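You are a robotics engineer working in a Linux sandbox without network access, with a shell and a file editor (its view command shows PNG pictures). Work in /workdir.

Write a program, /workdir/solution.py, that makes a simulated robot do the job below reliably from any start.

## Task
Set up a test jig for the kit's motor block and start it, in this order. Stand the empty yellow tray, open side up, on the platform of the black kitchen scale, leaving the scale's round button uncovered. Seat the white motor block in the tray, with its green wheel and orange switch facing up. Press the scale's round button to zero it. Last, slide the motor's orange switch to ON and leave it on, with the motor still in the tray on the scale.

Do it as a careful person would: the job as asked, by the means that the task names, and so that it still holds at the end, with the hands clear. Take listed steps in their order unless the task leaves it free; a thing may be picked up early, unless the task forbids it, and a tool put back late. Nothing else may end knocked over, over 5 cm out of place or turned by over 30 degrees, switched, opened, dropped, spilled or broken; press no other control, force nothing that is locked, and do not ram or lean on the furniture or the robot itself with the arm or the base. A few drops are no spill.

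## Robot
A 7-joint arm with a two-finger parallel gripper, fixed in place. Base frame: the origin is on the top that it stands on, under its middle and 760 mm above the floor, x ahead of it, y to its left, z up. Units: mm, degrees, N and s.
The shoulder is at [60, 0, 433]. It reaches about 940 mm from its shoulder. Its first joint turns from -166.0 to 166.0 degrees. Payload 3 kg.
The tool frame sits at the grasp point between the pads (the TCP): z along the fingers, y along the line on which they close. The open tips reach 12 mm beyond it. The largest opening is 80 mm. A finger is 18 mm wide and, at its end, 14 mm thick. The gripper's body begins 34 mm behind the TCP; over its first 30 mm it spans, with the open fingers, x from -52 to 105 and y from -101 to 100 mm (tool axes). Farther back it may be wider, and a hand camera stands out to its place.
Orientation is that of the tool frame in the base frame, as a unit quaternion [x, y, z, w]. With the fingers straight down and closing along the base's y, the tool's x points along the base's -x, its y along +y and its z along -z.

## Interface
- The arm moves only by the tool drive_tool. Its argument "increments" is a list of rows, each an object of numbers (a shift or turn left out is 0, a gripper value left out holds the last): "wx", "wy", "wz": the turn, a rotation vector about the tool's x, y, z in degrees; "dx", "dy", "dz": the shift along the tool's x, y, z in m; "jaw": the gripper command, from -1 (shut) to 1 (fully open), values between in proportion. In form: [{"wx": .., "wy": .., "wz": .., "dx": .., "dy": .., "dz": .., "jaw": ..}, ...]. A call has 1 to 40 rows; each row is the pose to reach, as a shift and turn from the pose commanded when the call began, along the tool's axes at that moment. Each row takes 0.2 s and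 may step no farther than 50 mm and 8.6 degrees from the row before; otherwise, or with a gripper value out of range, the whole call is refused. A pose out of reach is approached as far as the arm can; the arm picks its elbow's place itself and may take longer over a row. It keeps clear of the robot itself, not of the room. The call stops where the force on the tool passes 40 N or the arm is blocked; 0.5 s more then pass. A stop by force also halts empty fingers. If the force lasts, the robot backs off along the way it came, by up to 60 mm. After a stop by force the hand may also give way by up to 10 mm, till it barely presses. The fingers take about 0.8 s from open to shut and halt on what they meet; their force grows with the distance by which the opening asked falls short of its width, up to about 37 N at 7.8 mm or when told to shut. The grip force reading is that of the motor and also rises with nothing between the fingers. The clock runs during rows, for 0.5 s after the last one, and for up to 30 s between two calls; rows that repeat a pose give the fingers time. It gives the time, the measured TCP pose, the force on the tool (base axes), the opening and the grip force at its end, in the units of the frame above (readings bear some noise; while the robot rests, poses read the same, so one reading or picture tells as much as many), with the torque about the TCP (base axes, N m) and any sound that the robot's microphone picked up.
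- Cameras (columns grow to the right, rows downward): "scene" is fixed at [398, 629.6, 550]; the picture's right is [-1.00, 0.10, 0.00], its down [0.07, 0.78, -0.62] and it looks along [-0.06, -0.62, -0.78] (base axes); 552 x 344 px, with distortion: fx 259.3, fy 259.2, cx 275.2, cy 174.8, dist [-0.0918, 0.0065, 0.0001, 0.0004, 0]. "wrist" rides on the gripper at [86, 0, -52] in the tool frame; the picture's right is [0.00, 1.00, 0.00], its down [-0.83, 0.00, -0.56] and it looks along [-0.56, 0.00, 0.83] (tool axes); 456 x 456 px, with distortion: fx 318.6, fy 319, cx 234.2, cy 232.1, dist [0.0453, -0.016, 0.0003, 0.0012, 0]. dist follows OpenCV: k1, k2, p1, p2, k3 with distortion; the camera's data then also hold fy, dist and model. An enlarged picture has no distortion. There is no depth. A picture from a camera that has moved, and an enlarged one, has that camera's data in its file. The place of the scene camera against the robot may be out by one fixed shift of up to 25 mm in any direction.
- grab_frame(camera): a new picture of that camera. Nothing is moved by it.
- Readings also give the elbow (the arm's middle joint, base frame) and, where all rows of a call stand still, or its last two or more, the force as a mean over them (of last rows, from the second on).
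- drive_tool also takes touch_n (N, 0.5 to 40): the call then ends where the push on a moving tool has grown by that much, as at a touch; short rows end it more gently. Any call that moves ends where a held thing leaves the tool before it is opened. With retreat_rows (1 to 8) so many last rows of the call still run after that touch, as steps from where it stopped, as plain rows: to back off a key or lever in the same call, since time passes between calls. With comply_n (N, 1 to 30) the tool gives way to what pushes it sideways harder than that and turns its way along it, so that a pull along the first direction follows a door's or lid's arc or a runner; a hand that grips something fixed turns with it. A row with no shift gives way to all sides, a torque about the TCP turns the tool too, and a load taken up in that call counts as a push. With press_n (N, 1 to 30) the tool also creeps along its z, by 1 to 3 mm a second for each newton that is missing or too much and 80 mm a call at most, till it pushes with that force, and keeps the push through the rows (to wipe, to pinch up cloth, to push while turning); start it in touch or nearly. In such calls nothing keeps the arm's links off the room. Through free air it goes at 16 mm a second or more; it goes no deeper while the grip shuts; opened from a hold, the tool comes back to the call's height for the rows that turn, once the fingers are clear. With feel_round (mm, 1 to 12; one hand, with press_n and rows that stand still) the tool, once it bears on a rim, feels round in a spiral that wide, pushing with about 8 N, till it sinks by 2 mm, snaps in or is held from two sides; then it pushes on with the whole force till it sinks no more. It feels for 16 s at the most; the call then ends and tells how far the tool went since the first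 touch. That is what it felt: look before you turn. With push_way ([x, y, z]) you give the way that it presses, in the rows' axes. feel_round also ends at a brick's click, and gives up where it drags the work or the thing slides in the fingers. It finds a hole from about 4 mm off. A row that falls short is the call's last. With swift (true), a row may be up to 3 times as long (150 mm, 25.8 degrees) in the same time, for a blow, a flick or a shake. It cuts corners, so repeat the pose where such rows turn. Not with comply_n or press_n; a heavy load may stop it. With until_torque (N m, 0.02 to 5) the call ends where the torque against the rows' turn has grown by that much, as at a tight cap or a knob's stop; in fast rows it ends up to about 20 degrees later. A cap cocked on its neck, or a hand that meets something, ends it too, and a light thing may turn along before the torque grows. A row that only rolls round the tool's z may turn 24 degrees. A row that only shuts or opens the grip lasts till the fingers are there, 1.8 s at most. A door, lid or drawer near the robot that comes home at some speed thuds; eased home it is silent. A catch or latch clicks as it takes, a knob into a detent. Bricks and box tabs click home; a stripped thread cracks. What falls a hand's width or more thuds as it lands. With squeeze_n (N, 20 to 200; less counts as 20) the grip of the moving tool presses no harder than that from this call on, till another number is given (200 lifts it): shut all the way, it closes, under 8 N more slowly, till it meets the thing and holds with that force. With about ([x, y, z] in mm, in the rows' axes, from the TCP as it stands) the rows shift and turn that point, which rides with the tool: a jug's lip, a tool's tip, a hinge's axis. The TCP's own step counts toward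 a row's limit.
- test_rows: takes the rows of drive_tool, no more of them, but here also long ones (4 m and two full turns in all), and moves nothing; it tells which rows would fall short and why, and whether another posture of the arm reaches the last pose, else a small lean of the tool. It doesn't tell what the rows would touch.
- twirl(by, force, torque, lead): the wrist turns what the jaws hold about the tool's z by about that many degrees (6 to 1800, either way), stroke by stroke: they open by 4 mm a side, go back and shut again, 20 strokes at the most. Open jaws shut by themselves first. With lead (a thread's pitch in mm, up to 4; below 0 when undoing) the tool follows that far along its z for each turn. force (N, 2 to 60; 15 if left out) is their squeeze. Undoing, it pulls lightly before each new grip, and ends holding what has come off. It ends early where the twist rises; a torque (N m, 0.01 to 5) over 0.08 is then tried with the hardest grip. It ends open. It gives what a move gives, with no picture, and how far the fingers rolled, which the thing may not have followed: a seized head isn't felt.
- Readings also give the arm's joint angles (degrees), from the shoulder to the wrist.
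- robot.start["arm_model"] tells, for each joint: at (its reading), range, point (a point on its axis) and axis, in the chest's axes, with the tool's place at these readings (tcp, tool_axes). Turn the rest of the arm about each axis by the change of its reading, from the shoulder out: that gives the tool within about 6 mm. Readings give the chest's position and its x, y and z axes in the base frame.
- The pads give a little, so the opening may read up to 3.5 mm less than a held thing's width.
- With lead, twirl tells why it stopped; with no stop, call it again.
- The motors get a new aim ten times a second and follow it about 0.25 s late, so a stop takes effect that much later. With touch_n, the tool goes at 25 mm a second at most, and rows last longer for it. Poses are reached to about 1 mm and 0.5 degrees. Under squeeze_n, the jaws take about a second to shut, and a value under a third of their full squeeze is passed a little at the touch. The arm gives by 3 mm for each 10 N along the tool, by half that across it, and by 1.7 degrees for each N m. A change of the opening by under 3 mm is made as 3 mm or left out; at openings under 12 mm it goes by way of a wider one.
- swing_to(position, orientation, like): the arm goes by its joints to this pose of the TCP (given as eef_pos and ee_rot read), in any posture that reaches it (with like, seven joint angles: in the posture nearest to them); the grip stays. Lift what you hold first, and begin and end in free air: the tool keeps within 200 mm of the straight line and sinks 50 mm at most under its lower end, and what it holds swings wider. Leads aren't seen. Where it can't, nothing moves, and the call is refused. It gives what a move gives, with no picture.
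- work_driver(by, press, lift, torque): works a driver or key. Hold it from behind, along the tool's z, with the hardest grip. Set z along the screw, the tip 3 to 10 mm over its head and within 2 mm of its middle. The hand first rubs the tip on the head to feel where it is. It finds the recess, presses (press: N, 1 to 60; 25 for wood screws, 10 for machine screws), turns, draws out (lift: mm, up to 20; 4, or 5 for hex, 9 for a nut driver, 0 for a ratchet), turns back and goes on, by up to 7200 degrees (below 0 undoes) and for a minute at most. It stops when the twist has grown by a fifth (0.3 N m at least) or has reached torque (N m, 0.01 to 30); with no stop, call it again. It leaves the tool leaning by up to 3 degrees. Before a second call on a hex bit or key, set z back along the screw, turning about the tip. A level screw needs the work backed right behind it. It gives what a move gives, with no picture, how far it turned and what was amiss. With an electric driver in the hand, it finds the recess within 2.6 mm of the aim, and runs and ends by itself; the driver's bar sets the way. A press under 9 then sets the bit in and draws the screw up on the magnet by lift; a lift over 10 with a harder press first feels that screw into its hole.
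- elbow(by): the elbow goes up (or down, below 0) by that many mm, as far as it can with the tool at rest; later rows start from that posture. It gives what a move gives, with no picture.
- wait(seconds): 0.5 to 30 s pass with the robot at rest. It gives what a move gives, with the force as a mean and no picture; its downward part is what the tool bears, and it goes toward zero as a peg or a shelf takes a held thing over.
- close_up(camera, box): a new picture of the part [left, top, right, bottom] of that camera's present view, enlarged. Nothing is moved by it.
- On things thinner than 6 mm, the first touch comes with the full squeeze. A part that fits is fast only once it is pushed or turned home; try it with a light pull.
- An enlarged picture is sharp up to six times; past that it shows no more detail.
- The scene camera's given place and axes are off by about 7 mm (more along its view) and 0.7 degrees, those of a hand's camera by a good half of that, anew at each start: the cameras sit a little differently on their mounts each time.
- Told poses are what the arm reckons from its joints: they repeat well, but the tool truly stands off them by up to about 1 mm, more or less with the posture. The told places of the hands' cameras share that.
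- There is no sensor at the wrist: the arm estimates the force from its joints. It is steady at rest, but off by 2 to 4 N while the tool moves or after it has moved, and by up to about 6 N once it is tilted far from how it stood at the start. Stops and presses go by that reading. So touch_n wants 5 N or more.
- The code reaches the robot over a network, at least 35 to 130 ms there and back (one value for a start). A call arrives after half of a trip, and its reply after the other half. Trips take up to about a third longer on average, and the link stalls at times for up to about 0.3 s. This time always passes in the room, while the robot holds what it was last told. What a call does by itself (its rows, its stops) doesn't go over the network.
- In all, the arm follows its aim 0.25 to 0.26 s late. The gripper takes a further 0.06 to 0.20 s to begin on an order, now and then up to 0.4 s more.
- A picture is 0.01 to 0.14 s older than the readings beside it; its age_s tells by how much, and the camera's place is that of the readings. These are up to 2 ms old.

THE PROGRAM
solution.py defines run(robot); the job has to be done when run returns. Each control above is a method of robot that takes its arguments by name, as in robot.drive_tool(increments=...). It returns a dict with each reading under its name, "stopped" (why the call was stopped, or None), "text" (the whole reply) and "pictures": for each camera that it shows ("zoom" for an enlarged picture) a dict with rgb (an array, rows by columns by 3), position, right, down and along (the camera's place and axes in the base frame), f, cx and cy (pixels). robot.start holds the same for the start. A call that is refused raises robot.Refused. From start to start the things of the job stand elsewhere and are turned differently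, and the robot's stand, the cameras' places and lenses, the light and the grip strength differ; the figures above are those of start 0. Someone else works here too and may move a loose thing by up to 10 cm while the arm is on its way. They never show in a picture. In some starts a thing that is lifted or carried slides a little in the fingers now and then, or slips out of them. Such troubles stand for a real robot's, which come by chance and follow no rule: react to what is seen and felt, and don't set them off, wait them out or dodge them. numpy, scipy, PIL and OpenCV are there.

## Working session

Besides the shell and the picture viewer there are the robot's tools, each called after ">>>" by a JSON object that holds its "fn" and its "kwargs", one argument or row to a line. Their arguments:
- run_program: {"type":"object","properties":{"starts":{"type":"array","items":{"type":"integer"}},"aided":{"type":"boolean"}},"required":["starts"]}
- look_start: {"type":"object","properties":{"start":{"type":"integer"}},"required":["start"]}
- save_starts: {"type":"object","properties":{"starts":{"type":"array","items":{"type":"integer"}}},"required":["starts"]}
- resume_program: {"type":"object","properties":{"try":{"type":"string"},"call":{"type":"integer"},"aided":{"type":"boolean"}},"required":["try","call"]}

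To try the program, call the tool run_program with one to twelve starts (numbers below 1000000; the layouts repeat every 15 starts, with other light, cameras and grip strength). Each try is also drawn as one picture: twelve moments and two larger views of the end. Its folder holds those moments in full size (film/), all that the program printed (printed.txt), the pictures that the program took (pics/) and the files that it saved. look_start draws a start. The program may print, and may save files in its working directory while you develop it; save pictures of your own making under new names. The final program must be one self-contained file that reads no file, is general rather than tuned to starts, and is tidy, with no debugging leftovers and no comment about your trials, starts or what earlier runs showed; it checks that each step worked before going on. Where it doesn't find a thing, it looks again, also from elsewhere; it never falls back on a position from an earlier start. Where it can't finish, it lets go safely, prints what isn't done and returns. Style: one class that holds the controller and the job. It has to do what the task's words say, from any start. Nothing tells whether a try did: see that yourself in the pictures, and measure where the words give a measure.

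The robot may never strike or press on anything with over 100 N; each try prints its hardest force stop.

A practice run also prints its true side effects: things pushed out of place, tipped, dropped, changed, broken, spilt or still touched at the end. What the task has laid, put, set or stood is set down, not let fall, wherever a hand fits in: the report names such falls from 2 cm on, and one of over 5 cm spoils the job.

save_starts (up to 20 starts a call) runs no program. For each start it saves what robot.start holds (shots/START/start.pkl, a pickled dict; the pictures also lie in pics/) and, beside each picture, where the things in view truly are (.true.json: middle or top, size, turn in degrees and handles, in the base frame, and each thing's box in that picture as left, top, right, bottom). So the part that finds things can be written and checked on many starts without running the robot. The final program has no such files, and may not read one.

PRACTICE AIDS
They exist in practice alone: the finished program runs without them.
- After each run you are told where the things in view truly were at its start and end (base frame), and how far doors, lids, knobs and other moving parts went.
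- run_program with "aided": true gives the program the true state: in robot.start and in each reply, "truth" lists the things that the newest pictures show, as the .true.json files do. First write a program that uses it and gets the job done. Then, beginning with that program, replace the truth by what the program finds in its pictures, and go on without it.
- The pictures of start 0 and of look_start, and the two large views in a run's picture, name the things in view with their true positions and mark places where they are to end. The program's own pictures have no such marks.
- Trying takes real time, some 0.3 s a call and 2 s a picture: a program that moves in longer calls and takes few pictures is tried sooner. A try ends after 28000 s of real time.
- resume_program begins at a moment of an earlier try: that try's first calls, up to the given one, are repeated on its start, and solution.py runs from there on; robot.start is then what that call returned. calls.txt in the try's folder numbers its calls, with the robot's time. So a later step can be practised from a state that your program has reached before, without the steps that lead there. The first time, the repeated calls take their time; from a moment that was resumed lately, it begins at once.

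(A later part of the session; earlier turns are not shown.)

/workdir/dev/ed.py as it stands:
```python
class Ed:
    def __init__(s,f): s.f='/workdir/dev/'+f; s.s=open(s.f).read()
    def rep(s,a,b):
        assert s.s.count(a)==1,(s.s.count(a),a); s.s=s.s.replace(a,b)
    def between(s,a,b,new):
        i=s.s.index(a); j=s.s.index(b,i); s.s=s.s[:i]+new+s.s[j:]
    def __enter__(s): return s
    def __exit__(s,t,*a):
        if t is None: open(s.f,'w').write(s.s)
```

```bash
cd /workdir; sed -n 331,800p dev/job.py
```

```text
            [pose[:3] for pose in self.poses.values()] or [self.place * [1, 1, 0]], axis=0)
        if name in self.poses and self.measure(thing):
            return True
        spots = [self.shoulder * [1, 1, 0] + radius * level(self.bearing(near) + aside)
                 for radius, sides in ((430, (0, -40, 40, -75, 75)), (760, (0, -25, 25, -50, 50))) for aside in sides]
        spots = sorted((s for s in spots if abs(self.bearing(s)) < 115), key=lambda s: np.linalg.norm(s - near))
        for roll, target in itertools.product((0, 70), spots):
            self.notice(self.look_at(target, roll, 360), target, 330)
            if name in self.poses and self.measure(thing):
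                return True
        return False

    def locate(self, thing):
        if not self.search(thing):
            raise Trouble(f"the {thing['name']} is not to be found")
        return self.poses[thing["name"]]

    def follow(self, thing, view, limit=5.0):
        """Updates a thing's pose from a view; False if it no longer is where it was, None if it can't be told."""
        old = self.poses[thing["name"]]
        pose, shares = fit([view], thing, old, CLOSE, 6.0)
        if np.isnan(shares[0]):
            return None
        if shares[0] < 0.55 or np.linalg.norm(pose[:3] - old[:3]) > limit or abs(pose[5] - old[5]) > limit:
            return False
        self.poses[thing["name"]] = pose
        return True

    def calibrate(self):
        """Looks at the scale from three sides to learn how the camera sits on the hand."""
        for shift in (0, -25, 15):
            scale = self.locate(SCALE)
            views, poses = [self.wide_views["scale"]], [scale]
            for roll, distance in ((90 + shift, 270), (165 + shift, 240)):
                view = self.look_at(scale[:3] * [1, 1, 0] + SCALE_TOP * UP, roll, distance, lean=18)
                pose, shares = fit([view], SCALE, scale, UNSURE, 18.0)
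                if shares[0] > 0.55:
                    views.append(view)
                    poses.append(pose)
            if len(views) == 3:
                pose, mount, error = fit_mount(views, SCALE, poses, self.mount)
                if error < 0.6 and np.all(np.abs(mount) < 4 * MOUNT_SPREAD):
                    self.poses["scale"], self.mount, self.calibrated = pose, mount, True
                    return
        raise Trouble("the views of the scale don't agree")

    # ------------------------------------------------------------ picking and placing

    def choose(self, thing, grips, goals):
        """The cheapest grip with one of the goals, each (pose, cost); None if the arm can reach none."""
        pose, best, least = self.poses[thing["name"]], None, 30.0
        for grip in sorted(grips, key=lambda g: g[3]):
            if grip[3] >= least:
                break
            place, axes = tool_at(pose, grip)
            cost = grip[3] + self.strain(place, axes, grip[2])
            if cost < least and pose[2] < TRAY_FLOOR:
                tips = lattice((-10, 0, 10), grip[2] / 2 + np.array([2, 8, 15]), [TIP])
                feet = (np.vstack([tips, tips * [1, -1, 1]]) @ axes.T + place) * [1, 1, 0]
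                outside = feet[np.abs(to_local(pose, feet)[:, :2] / thing["solid"][:, :2].max(0)).max(1) > 1]
                if len(outside):
                    cost += 2 * (1 - bareness(self.wide_views[thing["name"]], outside + 5 * UP))
            for goal, extra in goals if cost < least else ():
                total = cost + extra + self.strain(*tool_at(goal, grip), thing["release"], thing)
                if total < least:
                    best, least = (grip, goal), total
        return best

    def grasp(self, thing, grip):
        """Comes down on a thing in stages, checking at each that it is still there, and grips it."""
        name = thing["name"]
        across = axes_of(self.poses[name])[:, 1]
        for back in (110.0, 45.0, 0.0):
            target, axes = tool_at(self.poses[name], grip)
            place = target + back * (UP - across[2] * across)
            if back > 100:
                stopped = self.travel(place, axes, opening=grip[2])
            elif back:
                stopped = self.move(place, axes, step=20)
            else:
                stopped = self.move(place, axes, step=6, touch_n=7) and np.linalg.norm(self.place - place) > 4
            if not self.follow(thing, self.snap()):
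                print(f"The {name} isn't where it was.")
                return False
            if stopped:
                print(f"The way to the {name} is blocked.")
                self.missed.append((target, axes))
                if not back:
                    tips = np.array([[0, side * (grip[2] / 2 + 7), TIP] for side in (1, -1)]) @ axes.T + self.place
                    self.obstacles += [(upright(tip - 6 * UP, 0), (16, 16, 8)) for tip in tips]
                return False
        self.jaws(0)
        if not thing["width"][0] < self.state["grip_width"] < thing["width"][1]:
            print(f"The grip on the {name} failed.")
            self.missed.append((target, axes))
            self.jaws(grip[2])
            return False
        self.holding = True
        return True

    def carry_height(self, thing, goal):
        """The height at which a thing's lowest point clears all that lies on the way to its goal."""
        start = self.poses[thing["name"]]
        way = start[:3] + np.linspace(0, 1, 12)[:, None] * (goal[:3] - start[:3])
        top = 8.0
        for other in (SCALE, TRAY, MOTOR):
            pose = self.poses.get(other["name"])
            if other is not thing and pose is not None:
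                if clearance(way, [column_of(other, pose)]) < np.linalg.norm(thing["solid"][:, :2], axis=1).max() + 25:
                    top = max(top, to_base(pose, other["solid"])[:, 2].max())
        return top + SLIDE

    def held_pose(self, grip):
        axes = self.axes @ grip[1].T
        return np.array([*(self.place - axes @ grip[0]), *Rotation.from_matrix(axes).as_euler("xyz", degrees=True), 0.0])

    def lost(self, thing, grip):
        """Whether a carried thing has left the fingers."""
        if self.state["grip_width"] > thing["width"][0] and "left the tool" not in (self.state["stopped"] or ""):
            return False
        print(f"The {thing['name']} slipped out of the fingers.")
        self.poses[thing["name"]] = self.flat(thing, self.held_pose(grip))
        self.dropped.add(thing["name"])
        self.holding = False
        self.jaws(thing["release"])
        return True

    def transfer(self, thing, grip, goal, support=None):
        """Takes a thing to a goal pose and sets it down there; False if that didn't go as planned."""
        name = thing["name"]
        if not self.grasp(thing, grip):
            return False
        origin = self.poses[name].copy()
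        height = self.carry_height(thing, goal)
        for destination in (goal, origin):
            place, axes = tool_at(destination, grip)
            over = place + (height - to_base(destination, thing["solid"])[:, 2].min()) * UP
            lift = max(height - to_base(self.held_pose(grip), thing["solid"])[:, 2].min(), 0)
            stopped = self.move(self.place + lift * UP, step=10) or self.move(over, axes, step=25)
            if self.lost(thing, grip):
                return False
            if stopped:
                continue
            if support is not None and destination is goal:
                view = self.snap()
                mask_out(view, to_base(self.held_pose(grip), thing["solid"]), 8)
                if self.follow(support, view, limit=8.0) is False:
                    print(f"The {support['name']} has moved.")
                    self.doubted.add(support["name"])
                    continue
            self.move(place - 5 * UP, axes, step=3, touch_n=6)
            if self.place[2] > place[2] + 4 and not self.lost(thing, grip):
                self.move(place - 5 * UP, axes, step=3, touch_n=6)
            if not self.holding or self.lost(thing, grip):
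                return False
            if self.place[2] < place[2] + SLIDE + 2 or destination is origin:
                self.jaws(max(thing["release"], grip[2] * (support is None)))
                self.holding = False
                self.poses[name] = destination.copy()
                self.dropped.discard(name)
                self.obstacles, self.missed = [], []
                self.back_off()
                return destination is goal
        raise Trouble(f"the {name} can't be set down")

    # ------------------------------------------------------------ the steps

    def tray_is_placed(self):
        tray, scale = self.poses["tray"], self.poses["scale"]
        off = to_local(scale, tray[:3]) - (*PAN_MIDDLE, SCALE_TOP)
        return (np.all(np.abs(off) < (12, 12, 4)) and abs(wrap(2 * (tray[5] - scale[5]))) < 16
                and np.abs(tray[3:5]).max() < 4 and "tray" not in self.dropped)

    def motor_is_seated(self):
        foot = to_local(self.poses["tray"], to_base(self.poses["motor"], ring(80, 63, 0)))
        return np.all(np.abs(foot - TRAY_FLOOR * UP) < (77, 52, 4)) and "motor" not in self.dropped

    def motor_is_aside(self):
        columns = [column_of(thing, self.poses[thing["name"]]) for thing in (SCALE, TRAY)]
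        return clearance(to_base(self.poses["motor"], MOTOR["solid"]), columns) > 15

    def check_scale(self, view):
        """Brings the scale's pose up to date, from this view if it can."""
        view = dict(view)
        mask_out(view, to_base(self.poses["tray"], TRAY["solid"]), 4)
        if not self.follow(SCALE, view):
            self.locate(SCALE)

    def check_tray(self):
        """Measures the tray and tells whether it stands on the scale as it should."""
        if "scale" in self.doubted:
            self.locate(SCALE)
        if self.locate(TRAY)[2] > TRAY_FLOOR:
            self.check_scale(self.wide_views["tray"])
        return self.tray_is_placed()

    def place_tray(self):
        for _ in range(12):
            if self.check_tray():
                return
            tray, scale = self.poses["tray"], self.poses["scale"]
            middle = to_base(scale, (*PAN_MIDDLE, SCALE_TOP))
            plan = self.choose(TRAY, tray_grips(), [(upright(middle, scale[5] + end), 0.0) for end in (0, 180)])
            if plan is None:
                raise Trouble("the tray can't be reached")
            if self.spare_place is None:
                self.spare_place = tray[:3] * [1, 1, 0]
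            self.transfer(TRAY, *plan, support=SCALE)
        raise Trouble("the tray doesn't stay on the scale")

    def resting_places(self):
        """Poses on the bare table, in easy reach, at which the motor can be set down for a while."""
        motor = self.poses["motor"]
        if self.radius(motor[:3]) < 700:
            return [(upright(self.spare_place, motor[5] + aside), abs(aside) / 90) for aside in (0, -45, 45, -90, 90, 180)]
        inward = -level(self.bearing(motor[:3]))
        start = motor[:3] + max(self.radius(motor[:3]) - 720, 30) * inward
        goals = []
        for ahead, aside in itertools.product((0, 30, 60), (0, -30, 30, -60, 60)):
            goal = upright(start * [1, 1, 0] + ahead * inward + aside * np.cross(UP, inward), motor[5])
            ground = to_base(goal, lattice(np.linspace(-55, 55, 8), np.linspace(-55, 55, 8), [0]))
            ground = ground[np.linalg.norm(ground - motor[:3], axis=1) > 55]
            cost = 20 * (1 - bareness(self.wide_views["motor"], ground)) + ahead / 100 + abs(aside) / 100
            if clearance(ground + 5 * UP, boxes_of(SCALE, self.poses["scale"])) > 10:
                goals.append((goal, cost))
        least = min((cost for _, cost in goals), default=0.0)
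        return [(goal, cost - least) for goal, cost in sorted(goals, key=lambda g: g[1])[:5]]

    def draw_motor_nearer(self):
        """Pulls the motor toward the robot with the fingertips on its top; False if they can't reach that."""
        motor = self.poses["motor"]
        knobs = boxes_of(MOTOR, motor)[2:]
        options = []
        for inset in (12, 9, 6, 4, 2):
            top = lattice(np.linspace(inset - 40, 40 - inset, 9), np.linspace(inset - 24, 24 - inset, 5), [MOTOR_TOP])
            wheel = ring(24 - 2 * inset, 24 - 2 * inset, 46, 12 - inset, (20, 0))
            for index, point in enumerate(to_base(motor, np.vstack([top, wheel]))):
                for lean in (20, 32, 43):
                    axes = pointing_down(self.bearing(point), lean)
                    place = point - axes @ (-TIP_HALF, 0, TIP)
                    tips = lattice((-9, -3, 3, 9), np.linspace(-14, 14, 5), (TIP, 0)) @ axes.T + place
                    if self.span(place, axes) < FARTHEST + 5 and (index >= len(top) or clearance(tips, knobs) > 1):
                        options.append((lean / 20 + self.radius(point) / 50 - inset, place, axes))
        if not options:
            return False
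        _, place, axes = min(options, key=lambda option: option[0])
        inward = -level(self.bearing(place))
        if not self.travel(place + 40 * UP, axes, opening=0) and self.follow(MOTOR, self.snap()):
            self.move(place - 4 * UP, axes, step=3, touch_n=6)
            if abs(self.place[2] - place[2]) < 5:
                self.move(self.place + 50 * inward, step=4, press_n=6, push_way=(-UP @ self.axes).tolist())
        return True

    def seat_motor(self):
        """Where a slip has upset the tray, the motor is first moved clear of it and the tray set right."""
        for _ in range(20):
            if "motor" in self.dropped or "tray" in self.doubted:
                self.check_tray()
            motor, tray = self.locate(MOTOR), self.poses["tray"]
            if self.tray_is_placed():
                if self.motor_is_seated():
                    return
                middle = to_base(tray, TRAY_FLOOR * UP)
                plan = self.choose(MOTOR, motor_grips(), [(upright(middle, tray[5] + end), 0.0) for end in (0, 180)])
                if plan is not None:
                    self.transfer(MOTOR, *plan, support=TRAY)
                    continue
            elif self.motor_is_aside():
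                self.place_tray()
                continue
            plan = self.choose(MOTOR, motor_grips() + stretched_grips(), self.resting_places())
            if plan is not None:
                self.transfer(MOTOR, *plan)
            elif self.radius(motor[:3]) < 700 or not self.draw_motor_nearer():
                raise Trouble("the motor can't be reached")
        raise Trouble("the motor doesn't stay in the tray")

    def display_shows_zero(self):
        """True or False; None if the display can't be read from any side."""
        for roll, lean in ((0, 8), (60, 0), (-50, 0), (120, 25)):
            view = self.look_at(to_base(self.poses["scale"], (0, -55, SCALE_TOP)), roll, 260, lean)
            self.check_scale(view)
            width = figures_width(view, self.poses["scale"])
            if width is not None:
                return width < 35
        return None

    def zero_scale(self):
        """A fall can jolt the switch over, so this first makes sure that the motor is off."""
        self.set_switch(0.0)
        self.display_shows_zero()
        for force in (8, 10, 14, 18):
            place = to_base(self.poses["scale"], BUTTON) + TIP * UP
            axes = min((pointing_down(heading) for heading in range(0, 360, 10)), key=lambda a: self.strain(place, a, 0))
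            if self.travel(place + (HOVER - place[2]) * UP, axes, opening=0) or self.move(place + 14 * UP, axes, step=20):
                continue
            self.move(place - 6 * UP, axes, step=1.5, touch_n=force)
            clicked = "click" in str(self.state.get("heard"))
            self.move(place + 20 * UP, axes, step=10)
            zero = self.display_shows_zero()
            if zero or (zero is None and clicked):
                return
        raise Trouble("the scale doesn't go to zero")

    def read_switch(self):
        """Measures the motor in the tray and gives how far its switch has travelled."""
        for roll in (0, 70, -50, 140):
            view = self.look_at(to_base(self.poses["motor"], MOTOR_TOP * UP), roll, 200, 15)
            pose, shares = fit_switch([view], self.poses["motor"], RESTING)
            if np.nan_to_num(shares).min() > 0.55:
                self.poses["motor"] = pose
                return pose[6]
            self.locate(MOTOR)
        raise Trouble("the switch can't be seen")

    def set_switch(self, wanted):
        """Slides the switch to ON with the shut fingers, or back to OFF with one finger between it and the wheel."""
        way, opening, twist, front, gap = (1, 0, 0, TIP_HALF, 6) if wanted else (-1, 80, 90, -40, 3)
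        for beyond in (2.5, 3.5, 5.0, 6.0, None):
            slide = self.read_switch()
            if abs(slide - wanted) < (1.2 if wanted else 2.5):
                return
            if beyond is None:
                raise Trouble("the switch doesn't stay where it is pushed")
            motor = self.poses["motor"]
            start, end = to_base(motor, [(SWITCH_OFF + x - way * (SWITCH_LENGTH / 2 + front), 0, MOTOR_TOP + TIP + 2.5)
                                         for x in (slide - way * gap, wanted + way * beyond)])
            axes = min((pointing_down(motor[5] + twist + flip) for flip in (0, 180)),
                       key=lambda a: self.strain(start, a, opening))
            if self.travel(start + (HOVER - start[2]) * UP, axes, opening) or self.move(start + 16 * UP, axes, step=15):
                continue
            self.move(start, axes, step=3, touch_n=6)
            if self.place[2] < start[2] + 2:
                self.move(end, axes, step=2, touch_n=15)
                self.move(self.place - 3 * way * level(motor[5]) + 3 * UP, step=3)

    def switch_on(self):
        self.set_switch(SWITCH_TRAVEL)
        if not (self.check_tray() and self.motor_is_seated()):
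            raise Trouble("the jig has come out of place")

    # ------------------------------------------------------------ the job

    def let_go(self):
        """Sets down whatever is held and takes the hand clear."""
        if self.holding:
            self.move(self.place * [1, 1, 0] + 20 * UP, step=4, touch_n=6)
            self.jaws(min(self.state["grip_width"] + 16, 80))
        self.back_off()

    def run(self):
        try:
            pictures = self.robot.start["pictures"]
            ahead = self.shoulder * [1, 1, 0] + 550 * level(self.bearing(self.place))
            self.notice(self.view_of(pictures["wrist"]), ahead, 400)
            self.notice(make_view(pictures["scene"], np.zeros(7)), ahead, 650)
            self.calibrate()
            self.search(MOTOR)
            for step in (self.place_tray, self.seat_motor, self.zero_scale, self.switch_on):
                step()
                print("Done:", self.to_do.pop(0))
        except (Trouble, self.robot.Refused) as trouble:
            print(f"Stopped: {trouble}. Not done: {', '.join(self.to_do)}.")
            self.let_go()


def run(robot):
    MotorJig(robot).run()
```

```bash
cd /workdir; cp dev/vis.py dev/vis_x.py; cp dev/vis_v2.py dev/vis.py; python3 - <<'E'
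import sys; sys.path.insert(0,'dev')
from ed import Ed
with Ed('job.py') as e:
    e.rep("for beyond in (2.5, 3.5, 5.0, 6.0, None):","for beyond in (3.2, 4.0, 5.0, 6.0, None):")
E
bash dev/build.sh; cat dev/build.sh dev/tail.py dev/sum.py; ls runs; df -h /workdir | tail -1
```

```text
cd /workdir; cat dev/vis.py dev/job.py > solution.py; [ "$1" = final ] || cat dev/tail.py >> solution.py; python3 -m pyflakes solution.py 2>/dev/null; cd /tmp; python3 -c "import sys; sys.path.insert(0,'/workdir'); import solution"


# dev logging
import time as _t, functools as _f
_log=open('log.txt','w',buffering=1); _d=[0]
np.set_printoptions(precision=1,suppress=True,linewidth=250)
def _s(x):
    if isinstance(x,dict): return x.get('name','view')
    if isinstance(x,np.ndarray): return str(x) if x.ndim==1 else 'R'
    if isinstance(x,(tuple,list)): return '('+','.join(map(_s,x))+')' if len(x)<6 else '[%d]'%len(x)
    if isinstance(x,float): return '%.2f'%x
    if isinstance(x,str): return x[:22]+x[22:][8:24]
    return str(x)
def _wrap(n):
    f=getattr(MotorJig,n)
    def g(self,*a,**k):
        _d[0]+=1
        if n=='snap': _n[0]+=0
        try: r=f(self,*a,**k)
        finally: _d[0]-=1
        x=''
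        if n in('move','jaws','straighten'): x='| t%.0f p%s w%.1f F%s q%s %s'%(self.state['t'],self.place,self.state['grip_width'],np.array(self.state['force']),np.round(self.state['joint angles']).astype(int),self.state.get('heard',''))
        if n=='follow': x=_s(self.poses[a[0]['name']])
        if n=='calibrate': x=_s(self.mount)
        print(' '*_d[0]+n,*map(_s,a),*[f'{q}={_s(v)}' for q,v in k.items()],'->',_s(r),x,file=_log)
        return r
    setattr(MotorJig,n,g)
_n=[0]
for _x in 'move jaws straighten snap recognise measure locate follow calibrate choose grasp carry_height transfer display_shows_zero read_switch draw_motor_nearer check_tray'.split(): _wrap(_x)
import glob,re,sys
for d in sorted(glob.glob('/workdir/runs/%s_start*'%sys.argv[1])):
    L=open(d+'/log.txt').read().split('\n'); out=[]; th=None
    for i,l in enumerate(L):
        if l.strip().startswith('carry_height'): th=l.split()[1]; h=l.split()[-1]
        m=re.match(r' move \[ *([-\d.]+) +([-\d.]+) +([-\d.]+) *\] R step=3 touch_n=6 .*p\[ *([-\d.]+) +([-\d.]+) +([-\d.]+) *\] w([\d.]+)',l)
        if m and th: out.append('%s%s:%+.0f'%(th[0],h[:2],float(m[6])-float(m[3])-5))
        m=re.search(r'step=(\d+).* row (\d+).*left the',l)
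        if m: out.append('SLIP-%s%s(s%s r%s)'%(th[0],h[:2],m[1],m[2]))
        if l.startswith('transfer'): th=None
    sc=[float(m[1]) for l in L for m in [re.search(r'^  +recognise.*,([\d.]+)\) $',l)] if m]
    print(d.split('/')[-1],' '.join(out),'| low',[s for s in sc if s<0.85],'| short',sum('fell short' in l for l in L),'str',sum('straighten' in l for l in L))
002_start4
003_start1
004_start1
005_start0
005_start14
005_start3
005_start4
006_start15
006_start17
006_start18
006_start20
006_start21
006_start22
006_start23
006_start24
006_start25
006_start26
006_start27
006_start28
007_start30
007_start31
008_start30
008_start32
008_start33
008_start34
008_start35
008_start36
009_start3
009_start30
009_start37
009_start38
009_start39
009_start40
010_start41
010_start42
010_start43
010_start44
010_start46
010_start47
011_start30
011_start41
011_start44
012_start37
012_start42
012_start46
012_start47
013_start33
013_start42
013_start46
013_start47
014_start48
014_start49
014_start50
014_start51
014_start52
014_start53
014_start54
014_start55
014_start56
014_start57
014_start58
014_start59
/dev/vda        252G  2.5G   79G   4% /
```

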